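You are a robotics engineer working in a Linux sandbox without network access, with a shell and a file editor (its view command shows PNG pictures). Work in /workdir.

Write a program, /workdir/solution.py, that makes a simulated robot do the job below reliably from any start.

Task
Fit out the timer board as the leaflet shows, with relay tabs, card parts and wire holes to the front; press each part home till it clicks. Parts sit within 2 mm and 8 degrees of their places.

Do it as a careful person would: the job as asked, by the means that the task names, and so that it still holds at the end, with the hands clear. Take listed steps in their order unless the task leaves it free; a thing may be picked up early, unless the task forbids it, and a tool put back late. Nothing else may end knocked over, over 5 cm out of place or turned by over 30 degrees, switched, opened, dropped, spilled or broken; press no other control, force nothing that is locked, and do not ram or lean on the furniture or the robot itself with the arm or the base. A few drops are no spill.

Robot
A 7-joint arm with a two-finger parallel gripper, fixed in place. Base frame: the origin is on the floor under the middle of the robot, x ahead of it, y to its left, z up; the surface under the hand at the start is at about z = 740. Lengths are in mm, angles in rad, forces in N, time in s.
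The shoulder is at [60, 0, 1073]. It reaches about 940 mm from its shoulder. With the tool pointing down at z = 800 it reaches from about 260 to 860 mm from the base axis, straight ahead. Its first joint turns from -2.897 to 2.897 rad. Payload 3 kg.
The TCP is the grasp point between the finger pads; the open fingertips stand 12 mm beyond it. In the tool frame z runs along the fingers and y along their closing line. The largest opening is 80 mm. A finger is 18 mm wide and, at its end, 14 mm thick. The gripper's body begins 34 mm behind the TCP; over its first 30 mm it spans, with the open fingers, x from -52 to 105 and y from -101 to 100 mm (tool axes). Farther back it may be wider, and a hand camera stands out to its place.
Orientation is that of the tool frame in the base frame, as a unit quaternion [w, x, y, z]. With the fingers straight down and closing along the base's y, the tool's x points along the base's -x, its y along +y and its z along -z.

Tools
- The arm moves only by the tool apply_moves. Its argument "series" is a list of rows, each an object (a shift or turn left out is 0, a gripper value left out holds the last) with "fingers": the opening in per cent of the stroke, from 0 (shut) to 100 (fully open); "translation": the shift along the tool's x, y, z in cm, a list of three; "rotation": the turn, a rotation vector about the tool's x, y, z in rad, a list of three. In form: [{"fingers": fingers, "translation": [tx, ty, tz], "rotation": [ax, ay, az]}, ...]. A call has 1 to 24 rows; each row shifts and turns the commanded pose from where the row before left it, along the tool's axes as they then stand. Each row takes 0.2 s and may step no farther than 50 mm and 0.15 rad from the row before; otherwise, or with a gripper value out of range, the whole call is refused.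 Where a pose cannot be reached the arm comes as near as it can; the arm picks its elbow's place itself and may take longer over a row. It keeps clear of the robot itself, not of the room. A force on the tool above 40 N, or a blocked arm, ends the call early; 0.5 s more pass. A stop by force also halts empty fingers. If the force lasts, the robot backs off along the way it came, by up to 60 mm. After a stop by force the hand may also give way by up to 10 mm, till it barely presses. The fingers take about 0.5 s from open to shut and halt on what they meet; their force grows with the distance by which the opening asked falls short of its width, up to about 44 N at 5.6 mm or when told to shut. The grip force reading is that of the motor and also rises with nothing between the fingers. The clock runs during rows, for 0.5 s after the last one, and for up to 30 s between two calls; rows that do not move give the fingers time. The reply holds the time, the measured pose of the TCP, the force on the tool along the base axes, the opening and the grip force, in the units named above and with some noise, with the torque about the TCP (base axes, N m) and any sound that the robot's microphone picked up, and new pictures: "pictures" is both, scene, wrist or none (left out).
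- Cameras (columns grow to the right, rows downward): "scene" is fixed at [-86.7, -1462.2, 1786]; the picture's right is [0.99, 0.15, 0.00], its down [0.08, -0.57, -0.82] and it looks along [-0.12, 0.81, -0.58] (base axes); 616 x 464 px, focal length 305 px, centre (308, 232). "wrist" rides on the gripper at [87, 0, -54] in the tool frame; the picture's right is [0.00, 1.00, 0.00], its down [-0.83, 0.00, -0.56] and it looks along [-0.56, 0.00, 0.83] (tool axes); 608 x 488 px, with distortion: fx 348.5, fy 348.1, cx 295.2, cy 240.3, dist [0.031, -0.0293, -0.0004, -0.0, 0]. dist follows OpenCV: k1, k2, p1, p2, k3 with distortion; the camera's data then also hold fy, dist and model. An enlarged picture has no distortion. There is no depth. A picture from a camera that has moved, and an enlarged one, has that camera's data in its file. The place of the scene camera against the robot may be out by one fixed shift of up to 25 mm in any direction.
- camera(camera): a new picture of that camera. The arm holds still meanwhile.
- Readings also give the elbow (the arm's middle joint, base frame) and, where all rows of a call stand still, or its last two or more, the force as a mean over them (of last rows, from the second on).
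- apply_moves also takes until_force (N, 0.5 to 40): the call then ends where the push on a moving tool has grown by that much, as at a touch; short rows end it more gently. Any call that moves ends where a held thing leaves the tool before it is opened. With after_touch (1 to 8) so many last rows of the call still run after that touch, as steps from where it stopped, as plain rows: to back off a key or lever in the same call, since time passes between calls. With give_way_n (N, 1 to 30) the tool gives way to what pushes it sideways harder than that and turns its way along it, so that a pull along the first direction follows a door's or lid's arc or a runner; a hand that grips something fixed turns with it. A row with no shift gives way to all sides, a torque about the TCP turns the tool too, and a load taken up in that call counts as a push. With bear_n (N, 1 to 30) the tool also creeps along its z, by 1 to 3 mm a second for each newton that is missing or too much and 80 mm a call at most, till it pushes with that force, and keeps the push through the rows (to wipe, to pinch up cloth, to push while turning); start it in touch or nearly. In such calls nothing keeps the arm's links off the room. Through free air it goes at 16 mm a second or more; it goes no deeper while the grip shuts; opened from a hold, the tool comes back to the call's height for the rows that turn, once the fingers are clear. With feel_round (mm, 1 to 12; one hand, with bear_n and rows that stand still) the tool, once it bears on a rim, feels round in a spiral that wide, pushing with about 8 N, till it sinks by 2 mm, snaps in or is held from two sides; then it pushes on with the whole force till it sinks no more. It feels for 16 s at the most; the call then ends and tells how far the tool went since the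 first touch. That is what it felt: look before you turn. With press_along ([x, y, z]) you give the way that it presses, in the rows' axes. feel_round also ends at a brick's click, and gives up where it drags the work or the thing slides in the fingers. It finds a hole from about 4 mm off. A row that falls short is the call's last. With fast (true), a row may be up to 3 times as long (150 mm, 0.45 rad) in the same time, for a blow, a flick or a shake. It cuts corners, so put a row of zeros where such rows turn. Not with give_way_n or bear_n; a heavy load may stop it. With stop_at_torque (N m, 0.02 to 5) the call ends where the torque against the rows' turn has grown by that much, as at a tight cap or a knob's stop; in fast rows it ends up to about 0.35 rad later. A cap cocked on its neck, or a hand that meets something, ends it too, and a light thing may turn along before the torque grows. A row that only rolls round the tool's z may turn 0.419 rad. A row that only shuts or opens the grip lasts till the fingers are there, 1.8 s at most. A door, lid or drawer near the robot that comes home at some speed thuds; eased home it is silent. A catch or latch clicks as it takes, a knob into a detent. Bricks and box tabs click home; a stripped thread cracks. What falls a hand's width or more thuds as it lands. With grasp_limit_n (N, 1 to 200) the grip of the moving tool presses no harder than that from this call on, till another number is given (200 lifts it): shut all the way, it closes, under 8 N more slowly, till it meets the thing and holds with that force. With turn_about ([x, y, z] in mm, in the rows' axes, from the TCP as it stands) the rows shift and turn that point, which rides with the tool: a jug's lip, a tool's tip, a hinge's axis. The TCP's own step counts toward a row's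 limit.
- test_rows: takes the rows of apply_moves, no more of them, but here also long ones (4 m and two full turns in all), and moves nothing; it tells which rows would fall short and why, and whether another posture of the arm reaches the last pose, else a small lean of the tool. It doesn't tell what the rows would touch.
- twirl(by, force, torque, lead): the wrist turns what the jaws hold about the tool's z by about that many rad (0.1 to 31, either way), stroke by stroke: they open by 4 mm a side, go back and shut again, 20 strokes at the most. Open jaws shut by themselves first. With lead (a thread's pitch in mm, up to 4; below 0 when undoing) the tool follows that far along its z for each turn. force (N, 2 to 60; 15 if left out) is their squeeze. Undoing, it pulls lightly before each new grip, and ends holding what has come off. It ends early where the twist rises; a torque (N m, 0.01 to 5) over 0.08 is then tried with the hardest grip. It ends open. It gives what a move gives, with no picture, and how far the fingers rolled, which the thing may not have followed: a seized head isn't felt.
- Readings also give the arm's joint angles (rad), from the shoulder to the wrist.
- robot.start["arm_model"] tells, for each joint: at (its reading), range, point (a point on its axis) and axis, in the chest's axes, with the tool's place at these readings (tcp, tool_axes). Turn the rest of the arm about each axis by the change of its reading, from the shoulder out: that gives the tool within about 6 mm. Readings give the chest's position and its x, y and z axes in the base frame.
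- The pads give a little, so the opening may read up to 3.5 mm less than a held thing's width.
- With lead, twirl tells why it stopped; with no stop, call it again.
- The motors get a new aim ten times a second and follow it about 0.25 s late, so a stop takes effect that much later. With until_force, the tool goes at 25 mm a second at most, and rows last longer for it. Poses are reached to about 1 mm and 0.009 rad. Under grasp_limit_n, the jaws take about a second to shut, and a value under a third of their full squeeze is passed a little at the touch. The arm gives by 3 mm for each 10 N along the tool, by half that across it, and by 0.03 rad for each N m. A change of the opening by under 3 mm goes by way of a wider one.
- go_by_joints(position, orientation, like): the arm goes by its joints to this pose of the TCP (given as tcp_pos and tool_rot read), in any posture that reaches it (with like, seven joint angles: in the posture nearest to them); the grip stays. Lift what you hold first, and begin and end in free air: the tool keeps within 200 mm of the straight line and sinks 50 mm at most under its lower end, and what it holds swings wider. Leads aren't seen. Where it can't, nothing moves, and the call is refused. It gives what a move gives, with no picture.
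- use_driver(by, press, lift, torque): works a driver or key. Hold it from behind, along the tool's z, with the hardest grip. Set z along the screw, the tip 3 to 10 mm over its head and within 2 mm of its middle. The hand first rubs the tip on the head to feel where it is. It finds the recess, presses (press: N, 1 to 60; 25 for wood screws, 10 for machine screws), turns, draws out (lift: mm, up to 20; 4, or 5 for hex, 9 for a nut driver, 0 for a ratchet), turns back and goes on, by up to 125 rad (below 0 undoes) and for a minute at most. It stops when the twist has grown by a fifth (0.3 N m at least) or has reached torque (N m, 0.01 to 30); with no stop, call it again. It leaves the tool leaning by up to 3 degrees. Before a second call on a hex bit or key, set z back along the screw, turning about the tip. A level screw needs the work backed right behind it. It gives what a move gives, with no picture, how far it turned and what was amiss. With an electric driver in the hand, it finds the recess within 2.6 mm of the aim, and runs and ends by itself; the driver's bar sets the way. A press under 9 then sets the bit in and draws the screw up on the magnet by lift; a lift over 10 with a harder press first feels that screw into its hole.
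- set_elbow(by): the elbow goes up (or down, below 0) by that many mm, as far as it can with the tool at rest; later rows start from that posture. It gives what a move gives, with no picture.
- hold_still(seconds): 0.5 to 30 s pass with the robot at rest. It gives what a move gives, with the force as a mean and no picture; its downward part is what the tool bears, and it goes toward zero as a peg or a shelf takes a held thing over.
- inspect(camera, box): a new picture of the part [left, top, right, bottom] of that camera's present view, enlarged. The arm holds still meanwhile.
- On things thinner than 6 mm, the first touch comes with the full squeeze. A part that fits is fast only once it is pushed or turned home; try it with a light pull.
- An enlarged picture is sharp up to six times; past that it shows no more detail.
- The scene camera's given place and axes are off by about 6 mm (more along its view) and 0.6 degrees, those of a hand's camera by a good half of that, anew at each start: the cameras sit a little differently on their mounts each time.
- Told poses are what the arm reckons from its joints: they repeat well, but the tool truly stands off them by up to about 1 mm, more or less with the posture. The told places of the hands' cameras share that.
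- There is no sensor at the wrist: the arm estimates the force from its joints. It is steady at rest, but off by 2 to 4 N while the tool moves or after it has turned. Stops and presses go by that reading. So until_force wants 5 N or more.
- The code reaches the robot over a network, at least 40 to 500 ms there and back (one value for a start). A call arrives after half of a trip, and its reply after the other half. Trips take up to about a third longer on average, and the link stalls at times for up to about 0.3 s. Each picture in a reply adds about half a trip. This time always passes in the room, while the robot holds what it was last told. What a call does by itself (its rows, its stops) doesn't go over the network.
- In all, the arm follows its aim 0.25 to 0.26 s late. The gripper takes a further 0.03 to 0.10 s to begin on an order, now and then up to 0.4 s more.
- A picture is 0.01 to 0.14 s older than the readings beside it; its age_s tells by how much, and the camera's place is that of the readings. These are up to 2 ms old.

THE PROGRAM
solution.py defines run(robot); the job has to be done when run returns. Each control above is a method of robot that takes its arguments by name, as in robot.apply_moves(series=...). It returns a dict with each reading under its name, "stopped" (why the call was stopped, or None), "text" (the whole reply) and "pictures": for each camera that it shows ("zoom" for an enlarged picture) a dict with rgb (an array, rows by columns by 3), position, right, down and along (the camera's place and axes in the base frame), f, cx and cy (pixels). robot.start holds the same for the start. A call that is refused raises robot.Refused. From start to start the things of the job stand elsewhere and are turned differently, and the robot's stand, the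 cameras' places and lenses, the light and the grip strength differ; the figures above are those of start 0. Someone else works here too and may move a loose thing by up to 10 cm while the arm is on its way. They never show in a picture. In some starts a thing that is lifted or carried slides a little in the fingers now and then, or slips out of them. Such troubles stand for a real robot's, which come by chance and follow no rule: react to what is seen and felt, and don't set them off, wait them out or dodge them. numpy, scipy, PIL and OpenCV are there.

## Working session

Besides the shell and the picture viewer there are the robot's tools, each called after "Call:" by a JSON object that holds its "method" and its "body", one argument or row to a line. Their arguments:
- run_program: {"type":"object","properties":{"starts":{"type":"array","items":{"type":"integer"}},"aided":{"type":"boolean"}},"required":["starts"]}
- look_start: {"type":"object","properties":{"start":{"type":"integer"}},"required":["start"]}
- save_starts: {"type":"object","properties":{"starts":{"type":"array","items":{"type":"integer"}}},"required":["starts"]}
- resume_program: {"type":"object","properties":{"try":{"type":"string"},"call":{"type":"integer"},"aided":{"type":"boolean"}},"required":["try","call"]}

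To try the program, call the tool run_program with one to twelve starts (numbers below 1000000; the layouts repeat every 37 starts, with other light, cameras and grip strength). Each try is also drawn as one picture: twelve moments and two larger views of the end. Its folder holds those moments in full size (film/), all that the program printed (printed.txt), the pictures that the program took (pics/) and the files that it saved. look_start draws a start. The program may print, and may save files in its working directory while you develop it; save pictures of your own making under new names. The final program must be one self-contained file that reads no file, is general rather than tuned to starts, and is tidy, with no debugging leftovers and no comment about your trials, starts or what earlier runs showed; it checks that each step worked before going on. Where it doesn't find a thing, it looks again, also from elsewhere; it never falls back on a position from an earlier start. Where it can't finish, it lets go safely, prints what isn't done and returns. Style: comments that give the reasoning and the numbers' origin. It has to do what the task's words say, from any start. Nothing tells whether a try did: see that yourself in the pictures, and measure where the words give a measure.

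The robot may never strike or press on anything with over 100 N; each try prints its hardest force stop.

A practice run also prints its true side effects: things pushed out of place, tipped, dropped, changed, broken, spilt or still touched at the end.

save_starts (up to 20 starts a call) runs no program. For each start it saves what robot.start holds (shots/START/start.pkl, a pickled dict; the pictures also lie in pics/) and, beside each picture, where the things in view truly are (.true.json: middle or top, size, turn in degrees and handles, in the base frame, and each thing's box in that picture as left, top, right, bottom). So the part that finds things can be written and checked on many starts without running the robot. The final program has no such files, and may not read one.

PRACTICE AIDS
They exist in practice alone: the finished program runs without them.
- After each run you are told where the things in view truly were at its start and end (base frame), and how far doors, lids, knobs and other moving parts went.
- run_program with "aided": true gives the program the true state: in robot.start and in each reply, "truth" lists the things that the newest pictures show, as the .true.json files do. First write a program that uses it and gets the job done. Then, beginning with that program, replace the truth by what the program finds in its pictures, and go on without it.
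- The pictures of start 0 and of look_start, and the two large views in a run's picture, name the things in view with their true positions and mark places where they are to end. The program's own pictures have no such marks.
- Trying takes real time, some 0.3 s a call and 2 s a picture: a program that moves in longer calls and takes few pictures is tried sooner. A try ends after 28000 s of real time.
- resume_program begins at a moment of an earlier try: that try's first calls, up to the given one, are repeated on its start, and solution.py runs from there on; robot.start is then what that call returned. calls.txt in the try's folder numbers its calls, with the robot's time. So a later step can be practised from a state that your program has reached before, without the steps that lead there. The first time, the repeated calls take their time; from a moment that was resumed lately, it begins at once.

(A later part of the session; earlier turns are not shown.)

```bash
cd /workdir && cat build && wc -l src/*.py && cat src/10_geometry.py src/20_models.py
```

```text
#!/bin/bash
cd /workdir
if [ "$1" = final ]; then cat src/*.py > solution.py; else cat src/*.py dev/rec.py dev/trace.py > solution.py; [ -n "$1" ] && echo "$1" >> solution.py; fi
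python3 -m py_compile solution.py
   185 src/10_geometry.py
   178 src/20_models.py
   293 src/30_vision.py
   199 src/40_arm.py
   105 src/50_bench.py
   373 src/60_scene.py
   368 src/70_plan.py
   278 src/80_job.py
  1979 total
import functools
import itertools
import operator

import cv2
import numpy as np
from scipy import sparse
from scipy.optimize import least_squares
from scipy.sparse.csgraph import dijkstra
from scipy.spatial import ConvexHull
from scipy.spatial.transform import Rotation

# ---------------------------------------------------------------------------------------------
# Geometry. Poses are 4 x 4 matrices, lengths are in mm and angles in rad.
# ---------------------------------------------------------------------------------------------
X, Y, Z = np.eye(3)
inv = np.linalg.inv
norm = np.linalg.norm
first = operator.itemgetter(0)


def turn(vector):
    """The rotation matrix of a rotation vector."""
    return cv2.Rodrigues(np.array(vector, float))[0]


def turn_vector(matrix):
    return Rotation.from_matrix(matrix[:3, :3]).as_rotvec()


def pose(position=(0, 0, 0), rotation=np.eye(3)):
    matrix = np.eye(4)
    matrix[:3, :3], matrix[:3, 3] = rotation, position
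    return matrix


def carry(frame, points):
    """Points given in `frame`, in the frame that `frame` itself is given in."""
    return np.asarray(points, float) @ frame[:3, :3].T + frame[:3, 3]


def shifted(frame, by):
    return pose(by) @ frame


def turned_about(point, vector):
    """The motion that turns by a rotation vector about a point."""
    return pose(point, turn(vector)) @ pose(-np.asarray(point, float))


def wrap(angle):
    return (angle + np.pi) % (2 * np.pi) - np.pi


def angle_between(a, b):
    return np.arctan2(norm(np.cross(a, b)), np.dot(a, b))


def swing(a, b):
    """The shortest rotation vector that takes direction a to direction b."""
    axis = np.cross(a, b)
    return axis / max(norm(axis), 1e-12) * angle_between(a, b)


class Solid:
    """A convex piece of a thing, or a flat mark on it (then it has a `facing`).

    `tone` tells how it stands out from what lies around it in a picture (None: not reliably).
    """

    def __init__(self, corners, tone=None, facing=None, opaque=True):
        self.corners, self.tone, self.facing = np.array(corners, float), tone, facing
        self.opaque = opaque and facing is None
        if self.opaque:
            self.planes = np.unique(ConvexHull(self.corners).equations.round(6) + 0.0, axis=0)

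    def moved(self, frame):
        """A copy in another frame."""
        copy = Solid(carry(frame, self.corners), self.tone, opaque=False)
        copy.opaque = self.opaque
        if self.facing is not None:
            copy.facing = frame[:3, :3] @ self.facing
        if self.opaque:
            copy.planes = self.planes @ inv(frame)
        return copy

    def entry(self, eye, points):
        """Where the rays from eye (0) through points (1) enter the piece; inf where they miss."""
        height = self.planes[:, :3] @ eye + self.planes[:, 3]
        rate = (points - eye) @ self.planes[:, :3].T
        at = -height / np.where(abs(rate) < 1e-9, 1e-9, rate)
        enter = np.where(rate < 0, at, 0).max(1)
        leave = np.where(rate >= 0, at, np.inf).min(1)
        return np.where(enter < leave, enter, np.inf)


def oblong(x, y, width, depth, radius=0.0):
    """The outline of a rectangle with rounded corners."""
    angles = np.linspace(0, np.pi / 2, 4) if radius else np.zeros(1)
    return np.array([(x + sx * (width / 2 - radius + radius * np.cos(a)),
                      y + sy * (depth / 2 - radius + radius * np.sin(a)))
                     for sx in (-1, 1) for sy in (-1, 1) for a in angles])


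def circle(x, y, diameter):
    angles = np.arange(24) * np.pi / 12
    return np.c_[x + diameter / 2 * np.cos(angles), y + diameter / 2 * np.sin(angles)]


def at_height(outline, z):
    return np.c_[outline, np.full(len(outline), z)]


def box(x, y, width, depth, foot, top, tone=None, radius=0.0, bevel=0.0):
    rings = [at_height(oblong(x, y, width, depth, radius), z) for z in (foot, top - bevel)]
    if bevel:
        inner = oblong(x, y, width - 2 * bevel, depth - 2 * bevel, max(radius - bevel, 0))
        rings.append(at_height(inner, top))
    return Solid(np.vstack(rings), tone)


def turned_piece(profile, tone=None):
    """A round piece about an upright axis, from (z, diameter) pairs."""
    return Solid(np.vstack([at_height(circle(0, 0, d), z) for z, d in profile]), tone)


def top_mark(outline, z, tone):
    return Solid(at_height(outline, z), tone, facing=Z)


def side_mark(outline, y, tone):
    return Solid(at_height(outline, y)[:, [0, 2, 1]], tone, facing=np.sign(y) * Y)


def end_mark(outline, x, tone):
    return Solid(at_height(outline, x)[:, [2, 0, 1]], tone, facing=np.sign(x) * X)


def moved(solids, frame):
    return [solid.moved(frame) for solid in solids]


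def corners_of(solids):
    return np.vstack([solid.corners for solid in solids])


class Obstacles:
    """Many solids, stacked so that the distance to the nearest one is quick to find."""

    def __init__(self, solids):
        self.solids = [solid for solid in solids if solid.opaque]
        self.planes = np.vstack([solid.planes for solid in self.solids])
        self.corners = corners_of(self.solids)
        self.first_plane = np.cumsum([0] + [len(solid.planes) for solid in self.solids[:-1]])
        self.first_corner = np.cumsum([0] + [len(solid.corners) for solid in self.solids[:-1]])

    def room(self, points):
        """How far each point is from the nearest obstacle, at least."""
        heights = np.asarray(points) @ self.planes[:, :3].T + self.planes[:, 3]
        return np.maximum.reduceat(heights, self.first_plane, axis=1).min(1)

    def clearance(self, solids, frame, shifts=(0, 0, 0)):
        """How far solids, given in `frame`, are from the nearest obstacle at least, for each shift.

        Two convex pieces are at least as far apart as one of them is outside a face of the other.
        """
        corners, planes, least = carry(inv(frame), self.corners), self.planes @ frame, np.inf
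        heights = shifts @ planes[:, :3].T + planes[:, 3]
        for solid in solids:
            if solid.opaque:
                normals = solid.planes[:, :3].T
                theirs = (solid.corners @ planes[:, :3].T).min(0) + heights
                own = (np.minimum.reduceat(corners @ normals, self.first_corner)
                       + (solid.planes[:, 3] - shifts @ normals)[..., None, :])
                gaps = np.maximum(np.maximum.reduceat(theirs, self.first_plane, axis=-1), own.max(-1))
                least = np.minimum(least, gaps.min(-1))
        return least

    def near(self, point, radius):
        return Obstacles([solid for solid in self.solids if np.max(solid.planes @ np.r_[point, 1]) < radius])

    def hide(self, eye, point):
        """Whether something stands in the last 100 mm of a line of sight."""
        steps = np.arange(3, 100, 1.5)[:, None]
        return self.room(point + steps * (eye - point) / norm(eye - point)).min() < 0.5


# ---------------------------------------------------------------------------------------------
# Shapes of the kit and the hand, measured from calibrated close-up pictures and by touch.
# The board's frame: origin on the bench under its middle, x to the right, y to the back, z up.
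# A part's frame: origin in the middle of its foot, z up, its front towards -y.
# ---------------------------------------------------------------------------------------------
BOARD_TOP, RIM = 20, 28                 # heights of the board's face and of its sockets' rims
SINK_AT = (70, 42)
CARD_SLOTS = ((-76, 54), (-8, 54))
FUSE_CLIPS = ((70, -14), (70, -50))
RELAY_SOCKETS = ((-88, 0), (-50, 0), (-12, 0))
BLOCK_SOCKETS = ((-90, -54), (-54, -54), (-8, -54))
STUCK_FOOT = 8.5                        # height of a pin's tip when its stem is through the board
POLE = 7.62                             # pitch of a terminal block's poles

# The rack and the tray are screwed down beside the board. Their nests: where a part's foot rests.
RACK_X, TRAY_X = -235, 232
CARD_NESTS = [(RACK_X, y, 5.4) for y in (-3.5, 46.5)]
FUSE_NESTS = [(TRAY_X, y, 10.9) for y in (11.5, 49.5)]
PIN_NESTS = [(RACK_X + dx, -65.1, 7.2) for dx in (-22, 22)]
BENCH_LEFT, BENCH_RIGHT, BENCH_FRONT = -405, 400, -200


def board_solids():
    x, y = SINK_AT
    solids = [box(0, 0, 230, 150, BOARD_TOP - 1.6, BOARD_TOP, "green", radius=3)]
    solids += [box(*slot, 51.5, 9, BOARD_TOP, 29, "light") for slot in CARD_SLOTS]
    solids += [box(*socket, 23.5, 29.6, BOARD_TOP, RIM, "dark") for socket in RELAY_SOCKETS]
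    for poles, socket in enumerate(BLOCK_SOCKETS, 2):
        size = (poles * POLE + 2.3, 12.3)
        solids += [box(*socket, *size, BOARD_TOP, RIM), top_mark(oblong(*socket, *size), RIM, "light")]
    solids += [top_mark(oblong(x, y, 26, 18, 4.5), RIM + 0.3, "light"), box(x, y, 40, 30, BOARD_TOP, RIM)]
    for side in (-1, 1):                # the heat sink's posts and frame, and the fuse clips
        solids += [top_mark(oblong(x + 30 * side, y, 14, 14, 2), RIM + 0.1, "light"),
                   top_mark(circle(x + 30 * side, y, 4.5), RIM + 0.1, "dark"),
                   box(x + 30 * side, y, 14, 14, BOARD_TOP, RIM),
                   box(x, y + 20 * side, 82, 2, BOARD_TOP, 33),
                   box(x + 40 * side, y, 2, 42, BOARD_TOP, 33)]
        solids += [box(cx + 15.8 * side, cy, 11.5, 15.5, BOARD_TOP, 31.5) for cx, cy in FUSE_CLIPS]
    solids += [box(24, cy, 8, 8, BOARD_TOP, 30.5, radius=3) for cy in (-6, -30)]       # capacitors
    solids += [box(sx, sy, 7, 7, BOARD_TOP, 21.5) for sx in (-108, 108) for sy in (-68, 68)]   # screws
    return solids


BOARD = board_solids()
UNDER_BOARD = box(0, 0, 228, 148, 0, BOARD_TOP - 1.6)
FIXTURES = [box(0, 0, 264, 160, 0, 8), UNDER_BOARD]
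FIXTURES += [box(x, -15.5, 100, 180, 0, 5) for x in (RACK_X, TRAY_X)]
FIXTURES += [box(RACK_X, PIN_NESTS[0][1], 70, 22, 5, 18.2)]
FIXTURES += [box(x, y, 52, 10, 5, 13.5) for x, y, _ in CARD_NESTS]
FIXTURES += [box(x + dx, y, 12, 17, 5, 16.5) for dx in (-16, 16) for x, y, _ in FUSE_NESTS]
FIXTURES += [box(TRAY_X + dx, y, width, 13, 5, 13)                           # empty block nests
             for dx, y, width in ((-23, -36, 19), (21, -36, 26), (0, -80, 34))]
FIXTURES += [box(700, 100, 470, 900, 0, 150)]                                # whatever is on the next table
BENCH = box(0, 100, 1000, 620, -50, 0)

# The leaflet is a 420 mm wide sheet that leans back from its foot edge, where its frame lies.
# It can slide, so the wedge that the hand keeps clear of is 4 mm larger.
LEAFLET = Solid([(x, y + dy, z) for x in (-210, 210) for y, z in ((0, 1.5), (190, 265))
                 for dy in (0, 3)], "light")
LEAFLET_STAND = Solid([(x, y, z) for x in (-214, 214) for y, z in ((-6, 0), (189, 271), (260, 0))])


class Kind:
    """A kind of thing. The first of its solids is its body.

    `hold` is the piece of that which is gripped: width, depth, height, and z of its middle.
    `twins` are the motions that leave it looking and fitting the same. `flips` are the half turns
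    that only leave its coloured outline the same.
    """

    def __init__(self, name, hue, solids, hold=None, round_about=None, two_way=False, flip_axes=()):
        self.name, self.hue, self.solids, self.hold = name, hue, solids, hold
        self.round_about = round_about
        self.corners = corners_of([solid for solid in solids if solid.opaque])
        low, high = self.corners.min(0), self.corners.max(0)
        self.middle, self.size = (low + high) / 2, norm(high - low)
        centre = (solids[0].corners.min(0) + solids[0].corners.max(0)) / 2
        self.flips = [np.eye(4)] + [turned_about(centre, np.pi * axis) for axis in flip_axes]
        self.twins = [pose(rotation=turn(angle * Z)) for angle in ((0, np.pi) if two_way else (0,))]
        if round_about is not None:
            self.twins = [turned_about(self.middle, angle * round_about) @ twin
                          for angle in np.arange(24) * np.pi / 12 for twin in self.twins]


def relay_kind(hue):
    sole = at_height(oblong(0, 0, 15.4, 21.4), 0)           # of its chamfered black foot
    solids = [box(0, 0, 21.5, 28, 8, 40, hue, radius=1.5, bevel=0.8),
              Solid(np.vstack([sole, box(0, 0, 18, 24, 2, 8).corners]), "dark"),
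              box(0, -9.3, 12, 6, 40, 41.2, "not " + hue, radius=1.2)]      # the tab
    return Kind(f"{hue} relay", hue, solids, (21.5, 28, 22, 29), flip_axes=(X, Y, Z))


def block_kind(name, poles):
    width = poles * POLE
    solids = [box(0, 0, width, 13, 8, 23, "lime", bevel=0.5), box(0, 0, width - 2.2, 7.6, 0.4, 8, "lime")]
    for x in (np.arange(poles) - (poles - 1) / 2) * POLE:
        solids += [top_mark(circle(x, 2, 4.7), 23.2, "not green"),           # screw
                   side_mark(oblong(x, 14.7, 4.5, 6.1), -6.55, "not green")]   # wire hole
    return Kind(f"{name} terminal block", "lime", solids, (width, 13, 15, 15.5), flip_axes=(Z,))


def card_kind(name, hue, components):
    """`components` holds the (x, width, thickness, foot, top) of the larger ones on its front."""
    solids = [box(0, 0, 56, 1.6, 9.3, 50, hue), box(0, 0, 44, 1.6, 0, 9.3)]
    solids += [box(x, -0.8 - thick / 2, width, thick, foot, top, "not " + hue)
               for x, width, thick, foot, top in components]
    solids += [side_mark(oblong(x, 34.2, 2, 4), -0.85, "not " + hue) for x in range(-20, 21, 8)]
    return Kind(f"{hue} {name} card", hue, solids, (56, 1.6, 16, 42), flip_axes=(Z,))


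def sink_kind():
    plate = [top_mark(oblong(0, 0, 76, 36, 1.5), 3.8, "any")]
    plate += [top_mark(circle(x, 0, 5.3), 3.8, "dark") for x in (-30, 30)]
    solids = [box(0, 0, 36, 36, 3.8, 25.9), box(0, 0, 76, 36, 0, 3.8, radius=1.5)]
    solids += plate + moved(plate, turned_about(1.9 * Z, np.pi * X))        # from above and from below
    solids += [top_mark(oblong(0, 4.28 * fin, 36, 1.7), 26, "light") for fin in range(-4, 5)]
    for sign in (-1, 1):                # the ends of the base and of the fins show its lean in the hand
        solids += [end_mark(oblong(0, 1.9, 33, 3.8), 38.05 * sign, "any")]
        solids += [end_mark(oblong(4.28 * fin, 14.9, 1.7, 22.2), 18.05 * sign, "any") for fin in (-4, 0, 4)]
        solids += [side_mark(oblong(0, z, width, height), 18.05 * sign, "any")
                   for z, width, height in ((1.9, 73, 3.8), (14.9, 36, 22.2))]
    return Kind("heat sink", None, solids, (36, 36, 24, 14), two_way=True)


def fuse_kind():
    def ring(x, diameter):
        return at_height(circle(0, 5.15, diameter), x)[:, [2, 0, 1]]
    solids = [Solid(np.vstack([ring(-10, 9.8), ring(10, 9.8)]), "any")]
    for end in (-1, 1):                 # a metal cap with a bevelled end face
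        solids += [Solid(np.vstack([ring(10 * end, 10.3), ring(18.3 * end, 10.3), ring(19 * end, 9)]), "any"),
                   Solid(ring(19.05 * end, 9), "any", facing=end * X)]
    return Kind("fuse", None, solids, (38, 9.8, 0, 5.15), round_about=X, two_way=True)


SINK, FUSE = sink_kind(), fuse_kind()
PIN = Kind("push pin", "orange", [turned_piece([(11, 13), (22, 13), (23, 11)], "orange"),
                                  turned_piece([(0, 2), (2.2, 4), (11, 4)], "orange")],
           (13, 13, 10, 17), round_about=Z)
RED_CARD = card_kind("display", "red", [(0, 36, 5.2, 12.5, 28.4)])
PURPLE_CARD = card_kind("logic", "purple", [(-6, 30, 2.2, 15, 22.6), (19.2, 5, 2.4, 13, 25)])
CARDS = [RED_CARD, PURPLE_CARD]
BLUE_RELAY, YELLOW_RELAY = relay_kind("blue"), relay_kind("yellow")
BLOCKS = [block_kind("short", 2), block_kind("medium", 3), block_kind("long", 4)]
DISH = Kind("dish with a ball", "red",  # not of the kit: it is only found to be kept clear of
            [turned_piece([(24 + 16.3 * np.sin(a), 32.6 * np.cos(a)) for a in np.linspace(-1.4, 1.4, 15)], "red"),
             turned_piece([(0, 72), (19, 72)])], round_about=Z)
KINDS = [SINK, PIN, RED_CARD, PURPLE_CARD, FUSE, BLUE_RELAY, YELLOW_RELAY, *BLOCKS, DISH]

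# The leaflet's steps 2 to 7, in order: each part with the place of its foot when it is home.
STEPS = [(SINK, (*SINK_AT, RIM))]
STEPS += [(PIN, (SINK_AT[0] + dx, SINK_AT[1], RIM + 4 - 11)) for dx in (-30, 30)]
STEPS += [(kind, (*slot, BOARD_TOP)) for kind, slot in zip(CARDS, CARD_SLOTS)]
STEPS += [(FUSE, (*clips, 23.3)) for clips in FUSE_CLIPS]
STEPS += [(kind, (*socket, BOARD_TOP))
          for kind, socket in zip((BLUE_RELAY, YELLOW_RELAY, BLUE_RELAY), RELAY_SOCKETS)]
STEPS += [(kind, (*socket, BOARD_TOP)) for kind, socket in zip(BLOCKS, BLOCK_SOCKETS)]

# The hand, in the tool's frame. The camera's place is from the robot's description; calibration
# finds the rest. Behind the fingers: the body, a bar on one side, the camera, and the wrist.
CAMERA_ON_TOOL = pose((86.8, 0, -53.6), turn(-0.5972 * Y) @ turn(np.pi / 2 * Z))
HAND = [box(0, 0, 64, 204, -112, -34), box(-26, 0, 52, 92, -112, -44.5),
        Solid([(x, y, z) for y in (-22, 22)
               for x, z in ((30, -48.5), (96, -48.5), (110, -66), (110, -112), (30, -112))]),
        box(0, 0, 112, 112, -280, -112, radius=45)]


@functools.lru_cache(64)
def finger_solids(gap, oversize=0.0):
    """Each finger is a pad, 18 mm wide and 14.7 thick, on a shank that flares outwards."""
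    def piece(side, levels):
        return Solid([(x, side * (gap / 2 + y), z) for z, inner, outer, half in levels
                      for y in (inner - oversize, outer + oversize)
                      for x in (-half - oversize, half + oversize)])
    return [piece(side, levels) for side in (-1, 1) for levels in (
        [(12 - oversize, 0, 14.7, 9), (-7, 0, 14.7, 9)],
        [(-5, 3.5, 15.5, 9.2), (-22, 8.5, 26, 11), (-60, 8.5, 26, 11)])]
```

```bash
cd /workdir && cat src/30_vision.py src/40_arm.py
```

```text
# ---------------------------------------------------------------------------------------------
# Pictures, and fitting the models' outlines to them
# ---------------------------------------------------------------------------------------------
# Each colour's lead over the others, as weights of red, green and blue. Divided by the
# brightness it is the same on lit and shaded faces, and near zero on anything grey.
# "lime" sets the terminal blocks off from the board's bluer green as well.
HUES = {"green": (-1, 1.4, -0.4), "lime": (1.4, 1.3, -2.7), "blue": (-1, 0, 1), "yellow": (0.4, 0.6, -1),
        "orange": (1, -0.3, -0.7), "red": (1, -0.6, -0.4), "purple": (0.45, -1.5, 1.05)}
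# The parts' places on the colour wheel, in degrees. Each holds to about 5; the board is at 146.
HUE_ANGLES = {"red": 1, "orange": 22, "yellow": 45, "lime": 126, "blue": 220, "purple": 261}


def tone_of(rgb, tone):
    """How strongly colours show a tone; a clear edge is a step of 0.2 or more."""
    if tone.startswith("not "):
        return -tone_of(rgb, tone[4:])
    bright = rgb.mean(-1)
    if tone in HUES:
        return rgb @ np.float32(HUES[tone]) / (bright + 25) / 2
    return np.log(bright + 25) * (-1 if tone == "dark" else 1)


class Camera:
    """What calibration adds to the told data of the wrist camera, and its colour cast."""

    def __init__(self):
        self.mount, self.lens, self.gains = np.eye(4), 1.0, np.ones(3, np.float32)


class Shot:
    """One undistorted wrist picture. `frame` is the camera's pose: x right, y down, z ahead."""

    def __init__(self, picture, camera, tool, gap):
        self.camera, self.tool, self.gap = camera, tool, gap
        self.raw, self.told_f = picture["rgb"], picture["f"]
        self.centre = np.array([picture["cx"], picture["cy"]])
        if "dist" in picture:
            lens = np.array([[self.told_f, 0, self.centre[0]],
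                             [0, picture["fy"], self.centre[1]], [0, 0, 1]])
            square = lens.copy()
            square[1, 1] = self.told_f
            maps = cv2.initUndistortRectifyMap(lens, np.array(picture["dist"], float), None, square,
                                               self.raw.shape[1::-1], cv2.CV_32FC1)
            self.raw = cv2.remap(self.raw, *maps, cv2.INTER_LINEAR, borderMode=cv2.BORDER_REPLICATE)
        axes = np.stack([picture["right"], picture["down"], picture["along"]], 1)
        self.told = pose(picture["position"], Rotation.from_matrix(axes).as_matrix())
        self.size = np.array(self.raw.shape[1::-1])

    @property
    def rgb(self):
        return cv2.GaussianBlur(self.raw.astype(np.float32), (0, 0), 0.6) * self.camera.gains

    @property
    def frame(self):
        return self.told @ self.camera.mount

    @property
    def eye(self):
        return self.frame[:3, 3]

    @property
    def f(self):
        return self.told_f * self.camera.lens

    def project(self, points):
        seen = carry(inv(self.frame), points)
        return seen[..., :2] / np.maximum(seen[..., 2:], 5.0) * self.f + self.centre

    def rays(self, pixels):
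        flat = (np.asarray(pixels, float) - self.centre) / self.f
        return np.concatenate([flat, np.ones_like(flat[..., :1])], -1) @ self.frame[:3, :3].T

    def on_level(self, pixels, z):
        rays = self.rays(pixels)
        return self.eye + rays * ((z - self.eye[2]) / rays[..., 2:])

    def inside(self, pixels, margin=0):
        return np.all((pixels >= margin) & (pixels <= self.size - 1 - margin), -1)

    def scale(self, point):
        """Pixels per mm at a point."""
        return self.f / max(carry(inv(self.frame), point)[2], 5.0)

    def fingers(self):
        return moved(finger_solids(round(self.gap, 1), 0.6), self.tool)

    def cover(self, solids, grow=0):
        """The mask of the pixels that solids cover, grown by some pixels."""
        mask = np.zeros(self.raw.shape[:2], np.uint8)
        for solid in solids:
            hull = cv2.convexHull(np.int32(self.project(solid.corners).clip(-3e4, 3e4) * 8))
            cv2.fillConvexPoly(mask, hull, 1, shift=3)
        if grow:
            mask = cv2.dilate(mask, cv2.getStructuringElement(cv2.MORPH_ELLIPSE, (2 * grow + 1,) * 2))
        return mask > 0


def colour_mask(shot, hue):
    angle, saturation, value = cv2.split(cv2.cvtColor(shot.rgb / 255, cv2.COLOR_RGB2HSV))
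    return (abs((angle - HUE_ANGLES[hue] + 180) % 360 - 180) < 10.5) & (saturation > 0.27) & (value > 0.08)


def colour_patches(shot, hue, hidden):
    """The patches of a part's colour outside a mask, each as an array of its pixels."""
    mask = cv2.morphologyEx(np.uint8(colour_mask(shot, hue) & ~hidden), cv2.MORPH_OPEN, np.ones((3, 3)))
    count, labels = cv2.connectedComponents(cv2.morphologyEx(mask, cv2.MORPH_CLOSE, np.ones((5, 5))))
    rows, columns = np.nonzero(labels)
    pixels, labels = np.c_[columns, rows], labels[rows, columns]
    return [pixels[labels == label] for label in range(1, count)]


def outline_points(shot, solids, blockers, spacing=5):
    """Points on the visible outlines of solids: places, outward picture normals and tones."""
    eye, points, normals, owners = shot.eye, [], [], []
    for number, solid in enumerate(solids):
        if solid.tone is None:
            continue
        if solid.facing is not None and angle_between(solid.facing, eye - solid.corners[0]) > 1.35:
            continue
        flat = shot.project(solid.corners)
        if np.any(flat.max(0) < 0) or np.any(flat.min(0) > shot.size):
            continue
        hull = cv2.convexHull(np.float32(flat), returnPoints=False)[:, 0]
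        sides = flat[np.roll(hull, -1)] - flat[hull]
        lengths = norm(sides, axis=1) + 1e-9
        ends = np.cumsum(lengths)
        count = int(np.clip(ends[-1] / spacing, 8, 400))
        along = (np.arange(count) + 0.5) * ends[-1] / count
        side = np.searchsorted(ends, along)
        left = ((ends[side] - along) / lengths[side])[:, None]
        points.append(solid.corners[hull[side]] * left
                      + solid.corners[np.roll(hull, -1)[side]] * (1 - left))
        normals.append(sides[side, ::-1] * (1, -1) / lengths[side, None])
        owners += [number] * count
    if not points:
        return np.zeros((0, 3)), np.zeros((0, 2)), np.array([], str)
    points, normals, owners = np.vstack(points), np.vstack(normals), np.array(owners)
    tones = np.array([str(solid.tone) for solid in solids])[owners]
    pixels = shot.project(points)
    keep = shot.inside(pixels, 3)
    # Look just past each point: something nearer hides it, and its like behind it leaves no edge.
    beside = points + 0.25 * normals @ shot.frame[:3, :2].T
    nearer = 1 - 0.8 / norm(points - eye, axis=1)
    for number, solid in enumerate(list(solids) + list(blockers)):
        if solid.opaque:
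            flat = shot.project(solid.corners)
            test = np.flatnonzero(keep & (owners != number)
                                  & np.all((pixels > flat.min(0) - 4) & (pixels < flat.max(0) + 4), 1))
            entry = solid.entry(eye, beside[test])
            alike = (tones[test] == solid.tone) & (solid.tone != "any")
            keep[test] = (entry > nearer[test]) & ~(alike & np.isfinite(entry))
    return points[keep], normals[keep], tones[keep]


def find_edges(shot, rgb, points, normals, tones, reach):
    """Search `reach` pixels along each normal for the edge: its offset, and how clear it is (0..1)."""
    steps = np.arange(-np.ceil(reach) - 2, np.ceil(reach) + 2.1, 0.5)
    spots = np.float32(shot.project(points)[:, None] + normals[:, None] * steps[:, None])
    profile = cv2.remap(rgb, spots[..., 0], spots[..., 1], cv2.INTER_LINEAR,
                        borderMode=cv2.BORDER_REPLICATE)
    drop = np.zeros((len(points), len(steps) - 6))
    for tone in set(tones):
        level = tone_of(profile[tones == tone], tone)
        fall = level[:, :-6] - level[:, 6:]
        drop[tones == tone] = abs(fall) if tone == "any" else fall
    # The tone picks the edge, but the plain colour slope places it: that one isn't biased.
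    slope = norm(profile[:, 2:-4] - profile[:, 4:-2], axis=2)
    clear = np.clip((drop - 0.03) / 0.17, 0, 1)
    offsets = steps[3:-3]
    peak = np.zeros_like(slope, bool)
    peak[:, 1:-1] = (slope[:, 1:-1] >= slope[:, :-2]) & (slope[:, 1:-1] > slope[:, 2:])
    merit = peak * np.sqrt(drop.clip(0)) * clear * np.exp(-0.5 * (offsets / reach) ** 2)
    best = merit.argmax(1).clip(1, len(offsets) - 2)
    rows = np.arange(len(points))
    before, here, after = (slope[rows, best + k] for k in (-1, 0, 1))
    fine = 0.25 * (after - before) / np.maximum(2 * here - before - after, 1e-3)
    return offsets[best] + fine.clip(-0.25, 0.25), clear[rows, best] * (merit[rows, best] > 0)


def fit(shots, solids, place, spread, reaches, blockers=(), start=None):
    """Fit a model's outlines to pictures. Returns the parameters and the share of outline found.

    place(parameters, shot) gives the model's pose; `spread` holds each parameter's expected size,
    and `reaches` how far (mm) edges are looked for in each round. The last round only scores.
    """
    spread = np.asarray(spread, float)
    values = np.zeros(len(spread)) if start is None else np.array(start, float)
    pictures = [shot.rgb for shot in shots]
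    hiding = [shot.fingers() + list(blockers) for shot in shots]
    for round_number, reach in enumerate(reaches):
        found, hits, total = [], 0.0, 0
        for shot, rgb, hidden_by in zip(shots, pictures, hiding):
            frame = place(values, shot)
            points, normals, tones = outline_points(shot, moved(solids, frame), hidden_by)
            if len(points) < 4:
                continue
            pixels = max(reach * shot.scale(points.mean(0)), 1.2)
            offsets, clear = find_edges(shot, rgb, points, normals, tones, pixels)
            targets = shot.project(points) + normals * offsets[:, None]
            found.append((shot, carry(inv(frame), points), normals, targets, clear, pixels))
            hits, total = hits + np.sum(clear * (abs(offsets) < pixels)), total + len(points)
        if not found or round_number == len(reaches) - 1:
            return values, hits / max(total, 20)

        def misses(trial):
            """Softened, so that a wrongly picked edge counts little; the spreads as a prior."""
            parts = [trial / spread]
            for shot, points, normals, targets, clear, pixels in found:
                seen = shot.project(carry(place(trial, shot), points))
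                miss = np.sum((seen - targets) * normals, 1) / (0.4 * pixels)
                parts.append(0.7 * clear * np.sign(miss) * np.sqrt(np.log1p(miss ** 2)))
            return np.concatenate(parts)

        values = least_squares(misses, values, x_scale=spread, method="lm", xtol=1e-3, ftol=1e-4,
                               max_nfev=8 * (len(values) + 1)).x


def level_view(shot, image, grid, z):
    """An image of a shot as a map of the level z. `grid` is (frame, xs, ys): its cells' places."""
    frame, xs, ys = grid
    points = carry(frame, np.stack(np.broadcast_arrays(xs[None], ys[:, None], z), -1))
    pixels = np.float32(shot.project(points))
    return cv2.remap(image, pixels[..., 0], pixels[..., 1], cv2.INTER_LINEAR)


def match_outlines(shots, masks, levels, grid, headings):
    """Search a whole map for a flat-lying thing by the directions of its edges.

    `levels` maps heights to the thing's outlines there, and `masks` tell which pixels of each shot
    count. Returns the best place's score and pose; a perfect match scores about 1.
    """
    frame, xs, ys = grid
    cell, fields = xs[1] - xs[0], {}
    for z in levels:
        field, weight = 0, 0
        for shot, mask in zip(shots, masks):
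            light = tone_of(shot.rgb, "light")
            finer = shot.scale(carry(frame, (xs.mean(), ys.mean(), z))) * cell
            if finer > 1.5:
                light = cv2.GaussianBlur(light, (0, 0), 0.4 * finer)
            light = level_view(shot, light, grid, z)
            valid = cv2.erode(level_view(shot, np.float32(mask), grid, z), np.ones((3, 3))) > 0.99
            slope = cv2.Sobel(light, -1, 1, 0) + 1j * cv2.Sobel(light, -1, 0, 1)
            # Squaring doubles the angle, so it doesn't matter which side of an edge is brighter.
            field = field + valid * slope ** 2 / (abs(slope) ** 2 + 0.06)
            weight = weight + valid
        field = field / np.maximum(weight, 1)
        fields[z] = cv2.GaussianBlur(np.float32(np.dstack([field.real, field.imag])), (0, 0), 1.0)
    radius = int(max(norm(o, axis=1).max() for group in levels.values() for o in group) / cell) + 2
    best, best_heading = np.full((len(ys), len(xs)), -1.0), np.zeros((len(ys), len(xs)))
    for heading in headings:
        score, length = 0, 0
        for z, outlines in levels.items():
            pattern = np.zeros((2 * radius + 1, 2 * radius + 1), complex)
            for outline in outlines:
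                ring = outline[cv2.convexHull(np.float32(outline), returnPoints=False)[:, 0]]
                ring = (ring @ (1, 1j)) * np.exp(1j * heading) / cell
                for a, b in zip(ring, np.roll(ring, -1)):
                    pieces = int(abs(b - a)) + 1
                    spots = a + (b - a) * (np.arange(pieces) + 0.5) / pieces + (radius + 0.5) * (1 + 1j)
                    np.add.at(pattern, (spots.imag.astype(int), spots.real.astype(int)),
                              -(b - a) ** 2 / abs(b - a) / pieces)
                    length += abs(b - a)
            for layer, part in enumerate((pattern.real, pattern.imag)):
                score = score + cv2.filter2D(fields[z][..., layer], -1, np.float32(part),
                                             borderType=cv2.BORDER_CONSTANT)
        better = score / length > best
        best[better], best_heading[better] = (score / length)[better], heading
    row, column = np.unravel_index(best.argmax(), best.shape)
    return best[row, column], frame @ pose((xs[column], ys[row], 0), turn(best_heading[row, column] * Z))


def grid_around(frame, width, depth, cell):
    return (frame, np.arange(-width / 2, width / 2 + cell, cell),
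            np.arange(-depth / 2, depth / 2 + cell, cell))


def flat_outlines(solids):
    """The top outlines of a model's marked pieces, by height (to the nearest 2 mm or so)."""
    levels = {}
    for solid in solids:
        if solid.tone and (solid.facing is None or solid.facing[2] > 0.9):
            top = solid.corners[:, 2].max()
            z = next((z for z in levels if abs(z - top) < 2), top)
            levels.setdefault(z, []).append(solid.corners[:, :2])
    return levels


def heading_of(frame):
    """The direction of a frame's x axis about the vertical."""
    return np.arctan2(frame[1, 0], frame[0, 0])


# ---------------------------------------------------------------------------------------------
# The arm
# ---------------------------------------------------------------------------------------------
TOOL_DOWN = np.diag([-1.0, 1.0, -1.0])
OPEN = 80.0
BENCH_Z = 740.0                         # roughly, from the description; calibration measures it


class Trouble(Exception):
    """A step didn't work; whoever catches this looks again and retries."""


def tool_rotation(heading, pitch=0.0):
    """Fingers down, the camera looking towards `heading`; pitch > 0 turns its gaze downward."""
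    return turn(heading * Z) @ TOOL_DOWN @ turn(pitch * Y)


def heading_and_lean(tool):
    """A tool's pose as the turn of its last joint's sense (unwrapped) and a lean from upright."""
    lean = swing(-Z, tool[:3, 2])
    heading = heading_of(turn(-lean) @ tool[:3, :3] @ TOOL_DOWN)
    # The last joint allows -2.08 to 3.65 rad from the arm's own direction: 0.79 is the middle.
    middle = np.arctan2(tool[1, 3], tool[0, 3]) + 0.79
    return middle + wrap(heading - middle), lean


class Arm:
    """Moves the tool to poses in the base frame and keeps the latest readings."""

    def __init__(self, robot):
        self.robot, self.camera = robot, Camera()
        self.model = robot.start["arm_model"]
        self.chest = np.array(robot.start["chest position"])
        self.range = np.array(self.model["range"])
        self.offset, self.sounds, self.opening = np.zeros(3), "", OPEN
        self.take(robot.start)
        self.aim = self.tool

    def take(self, reply):
        """Note a reply. The tool's pose is kept consistent with the told place of the camera."""
        if "tcp_pos" in reply:
            self.reply, self.gap = reply, reply["finger_gap"]
            w, *vector = reply["tool_rot"]
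            self.told = pose(reply["tcp_pos"], Rotation.from_quat([*vector, w]).as_matrix())
        self.sounds += str(reply.get("heard") or "")
        pictures = reply.get("pictures") or {}
        picture = pictures.get("zoom") or pictures.get("wrist")
        if picture:
            self.shot = Shot(picture, self.camera, None, self.gap)
            self.shot.tool = self.shot.told @ inv(CAMERA_ON_TOOL)
            self.offset = self.shot.tool[:3, 3] - self.told[:3, 3]
            self.told[:3, :3] = self.shot.tool[:3, :3]
        return reply

    @property
    def tool(self):
        return shifted(self.told, self.offset)

    @property
    def force(self):
        return np.array(self.reply.get("mean force", self.reply["force"]), float)

    # -- kinematics

    def forward(self, joints):
        """The tool's pose at some joint angles, and each joint's axis and a point on it."""
        frame, axes, points = pose(self.chest), [], []
        for axis, point, angle in zip(self.model["axis"], self.model["point"], joints - self.model["at"]):
            axes.append(frame[:3, :3] @ axis)
            points.append(carry(frame, point))
            frame = frame @ turned_about(point, angle * np.array(axis))
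        tool = frame @ pose(self.model["tcp"], np.transpose(self.model["tool_axes"]))
        return tool, np.array(axes), np.array(points)

    def posture(self, tool):
        """Joint angles for a pose, with the elbow up and clear of all limits; None if there are none."""
        direction = np.arctan2(tool[1, 3], tool[0, 3])
        joints = np.array([direction, 0.4, 0, 2.0, 0, 0.7, direction - heading_and_lean(tool)[0]])
        low, high = self.range.T + np.array([[0.06], [-0.06]])
        low[3] = 0.62                   # a straighter elbow is too near the end of the arm's reach
        weights, ease = np.array([1, 1, 1, 300, 300, 300]), np.array([1, 1, 0.5, 1, 1, 1, 1])
        for _ in range(25):
            joints = joints.clip(low, high)
            now, axes, points = self.forward(joints)
            miss = weights * np.r_[tool[:3, 3] - now[:3, 3], turn_vector(tool @ inv(now))]
            if norm(miss) < 1:
                return joints if abs(joints[2]) < 1.0 else None
            jacobian = weights[:, None] * np.c_[np.cross(axes, now[:3, 3] - points), axes].T * ease
            step = jacobian.T @ np.linalg.solve(jacobian @ jacobian.T + 100 * np.eye(6), miss)
            joints = joints + step * ease / max(1, abs(step).max() / 0.4)
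        return None

    def strain(self, joints):
        """0 in an easy posture; it grows near the joints' limits and with a stretched elbow or wrist."""
        margins = np.minimum(joints - self.range[:, 0], self.range[:, 1] - joints)
        return 2.5 * np.sum((0.4 - margins).clip(0)) + 2.5 * max(0.95 - joints[3], 0) + max(0.3 - joints[5], 0)

    def forearm(self, joints):
        """Points inside the forearm and the wrist's side housing; neither is over 62 mm from one."""
        _, axes, points = self.forward(joints)
        return [points[5] + (points[3] - points[5]) * along + axes[5] * aside
                for along in (0, 0.25, 0.5) for aside in (-70, 0, 70)]

    # -- motion

    def follow(self, path, opening=None, rest=0, picture=False, **options):
        """Send a list of poses as rows. Returns why the motion stopped early, or None."""
        if opening is not None:
            self.opening = float(np.clip(opening, 0, OPEN))
        path = list(path) + [path[-1] if len(path) else self.aim] * rest
        while path:
            batch, path, rows = path[:24], path[24:], []
            for before, after in zip([self.aim] + batch, batch):
                step = inv(before) @ after
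                rows.append({"translation": (step[:3, 3] / 10).tolist(),
                             "rotation": turn_vector(step).tolist(), "fingers": self.opening / OPEN * 100})
            pictures = "wrist" if picture and not path else "none"
            reply = self.take(self.robot.apply_moves(series=rows, pictures=pictures, **options))
            self.aim = batch[-1]
            if reply["stopped"] or "out of reach" in reply["text"] or "bear_n" in options:
                self.aim = self.tool
                return reply["stopped"] or ("out of reach" if "out of reach" in reply["text"] else None)
        return None

    @staticmethod
    def line(start, end, step=45.0):
        """Poses from start to end, the last joint turning the way that its range allows."""
        (heading, lean), (end_heading, end_lean) = heading_and_lean(start), heading_and_lean(end)
        shift = end[:3, 3] - start[:3, 3]
        count = int(max(norm(shift) / step, np.hypot(end_heading - heading, norm(end_lean - lean)) / 0.125)) + 1
        return [pose(start[:3, 3] + shift * s,
                     turn(lean + (end_lean - lean) * s) @ tool_rotation(heading + (end_heading - heading) * s))
                for s in np.arange(1, count + 1) / count]

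    def go(self, *targets, step=45.0, rest=1, **options):
        """Move freely through some poses; anything that stops the arm on the way is trouble."""
        # Joint friction leaves the tool about 0.5 mm off its aim: meet the reading half way.
        drift = self.tool @ inv(self.aim)
        self.aim = pose((self.aim[:3, 3] + self.tool[:3, 3]) / 2,
                        turn(turn_vector(drift) / 2) @ self.aim[:3, :3])
        path = []
        for target in targets:
            path += self.line(path[-1] if path else self.aim, target, step)
        stopped = self.follow(path, rest=rest, **options)
        if stopped == "out of reach":
            self.unwind()
        if stopped:
            raise Trouble(f"the arm stopped on its way ({stopped})")

    def unwind(self):
        """Rise and regain the usual posture: past a stretched wrist, the forearm may have rolled over."""
        self.shift(max(BENCH_Z + 300 - self.aim[2, 3], 0) * Z)
        direction = np.arctan2(self.aim[1, 3], self.aim[0, 3])
        home = pose(turn(direction * Z) @ (420, 0, BENCH_Z + 380), tool_rotation(direction))
        *vector, w = Rotation.from_matrix(home[:3, :3]).as_quat().tolist()
        self.take(self.robot.go_by_joints(position=home[:3, 3].tolist(), orientation=[w, *vector],
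                                          like=self.posture(home).tolist()))
        self.aim = self.tool

    def shift(self, by, step=45.0, **options):
        """Move by a vector from the present aim. Returns why it stopped early, or None."""
        count = int(norm(by) / step) + 1
        return self.follow([shifted(self.aim, np.array(by) * k / count) for k in range(1, count + 1)],
                           **options)

    def settle(self, target):
        """Go a short way to a pose. The joints stick and slip, so misses are only halved each time."""
        for gain in (1, 0.5, 0.5, 0.5):
            miss, twist = target[:3, 3] - self.tool[:3, 3], turn_vector(target @ inv(self.tool))
            if norm(miss) < 0.45 and norm(twist) < 0.008:
                return
            twist = twist * (0.7 if norm(twist) > 0.006 else 0)
            miss = miss * (gain if norm(miss) > 2 else 0.5)
            self.follow(self.line(self.aim, pose(self.aim[:3, 3] + miss, turn(twist) @ self.aim[:3, :3])))

    # -- pictures

    def look(self):
        self.take(self.robot.camera(camera="wrist"))
        return self.shot

    def zoom(self, point, span):
        """An enlarged picture, about `span` mm high, round a point."""
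        seen = carry(inv(self.tool @ CAMERA_ON_TOOL @ self.camera.mount), point)
        lens = self.robot.start["pictures"]["wrist"]
        size = np.array(lens["rgb"].shape[1::-1])
        half = size / 2 * np.clip(span * lens["f"] / seen[2] / size[1], 1 / 6, 0.95)
        middle = np.clip(seen[:2] / seen[2] * lens["f"] + (lens["cx"], lens["cy"]), half, size - half)
        corners = [int(v) for v in (*(middle - half), *(middle + half))]
        self.take(self.robot.inspect(camera="wrist", box=corners))
        return self.shot


def viewing_pose(point, heading, pitch, distance):
    """The tool pose that has a point in the middle of the picture, at a distance."""
    rotation = tool_rotation(heading, pitch)
    return pose(point - rotation @ carry(CAMERA_ON_TOOL, distance * Z), rotation)
```

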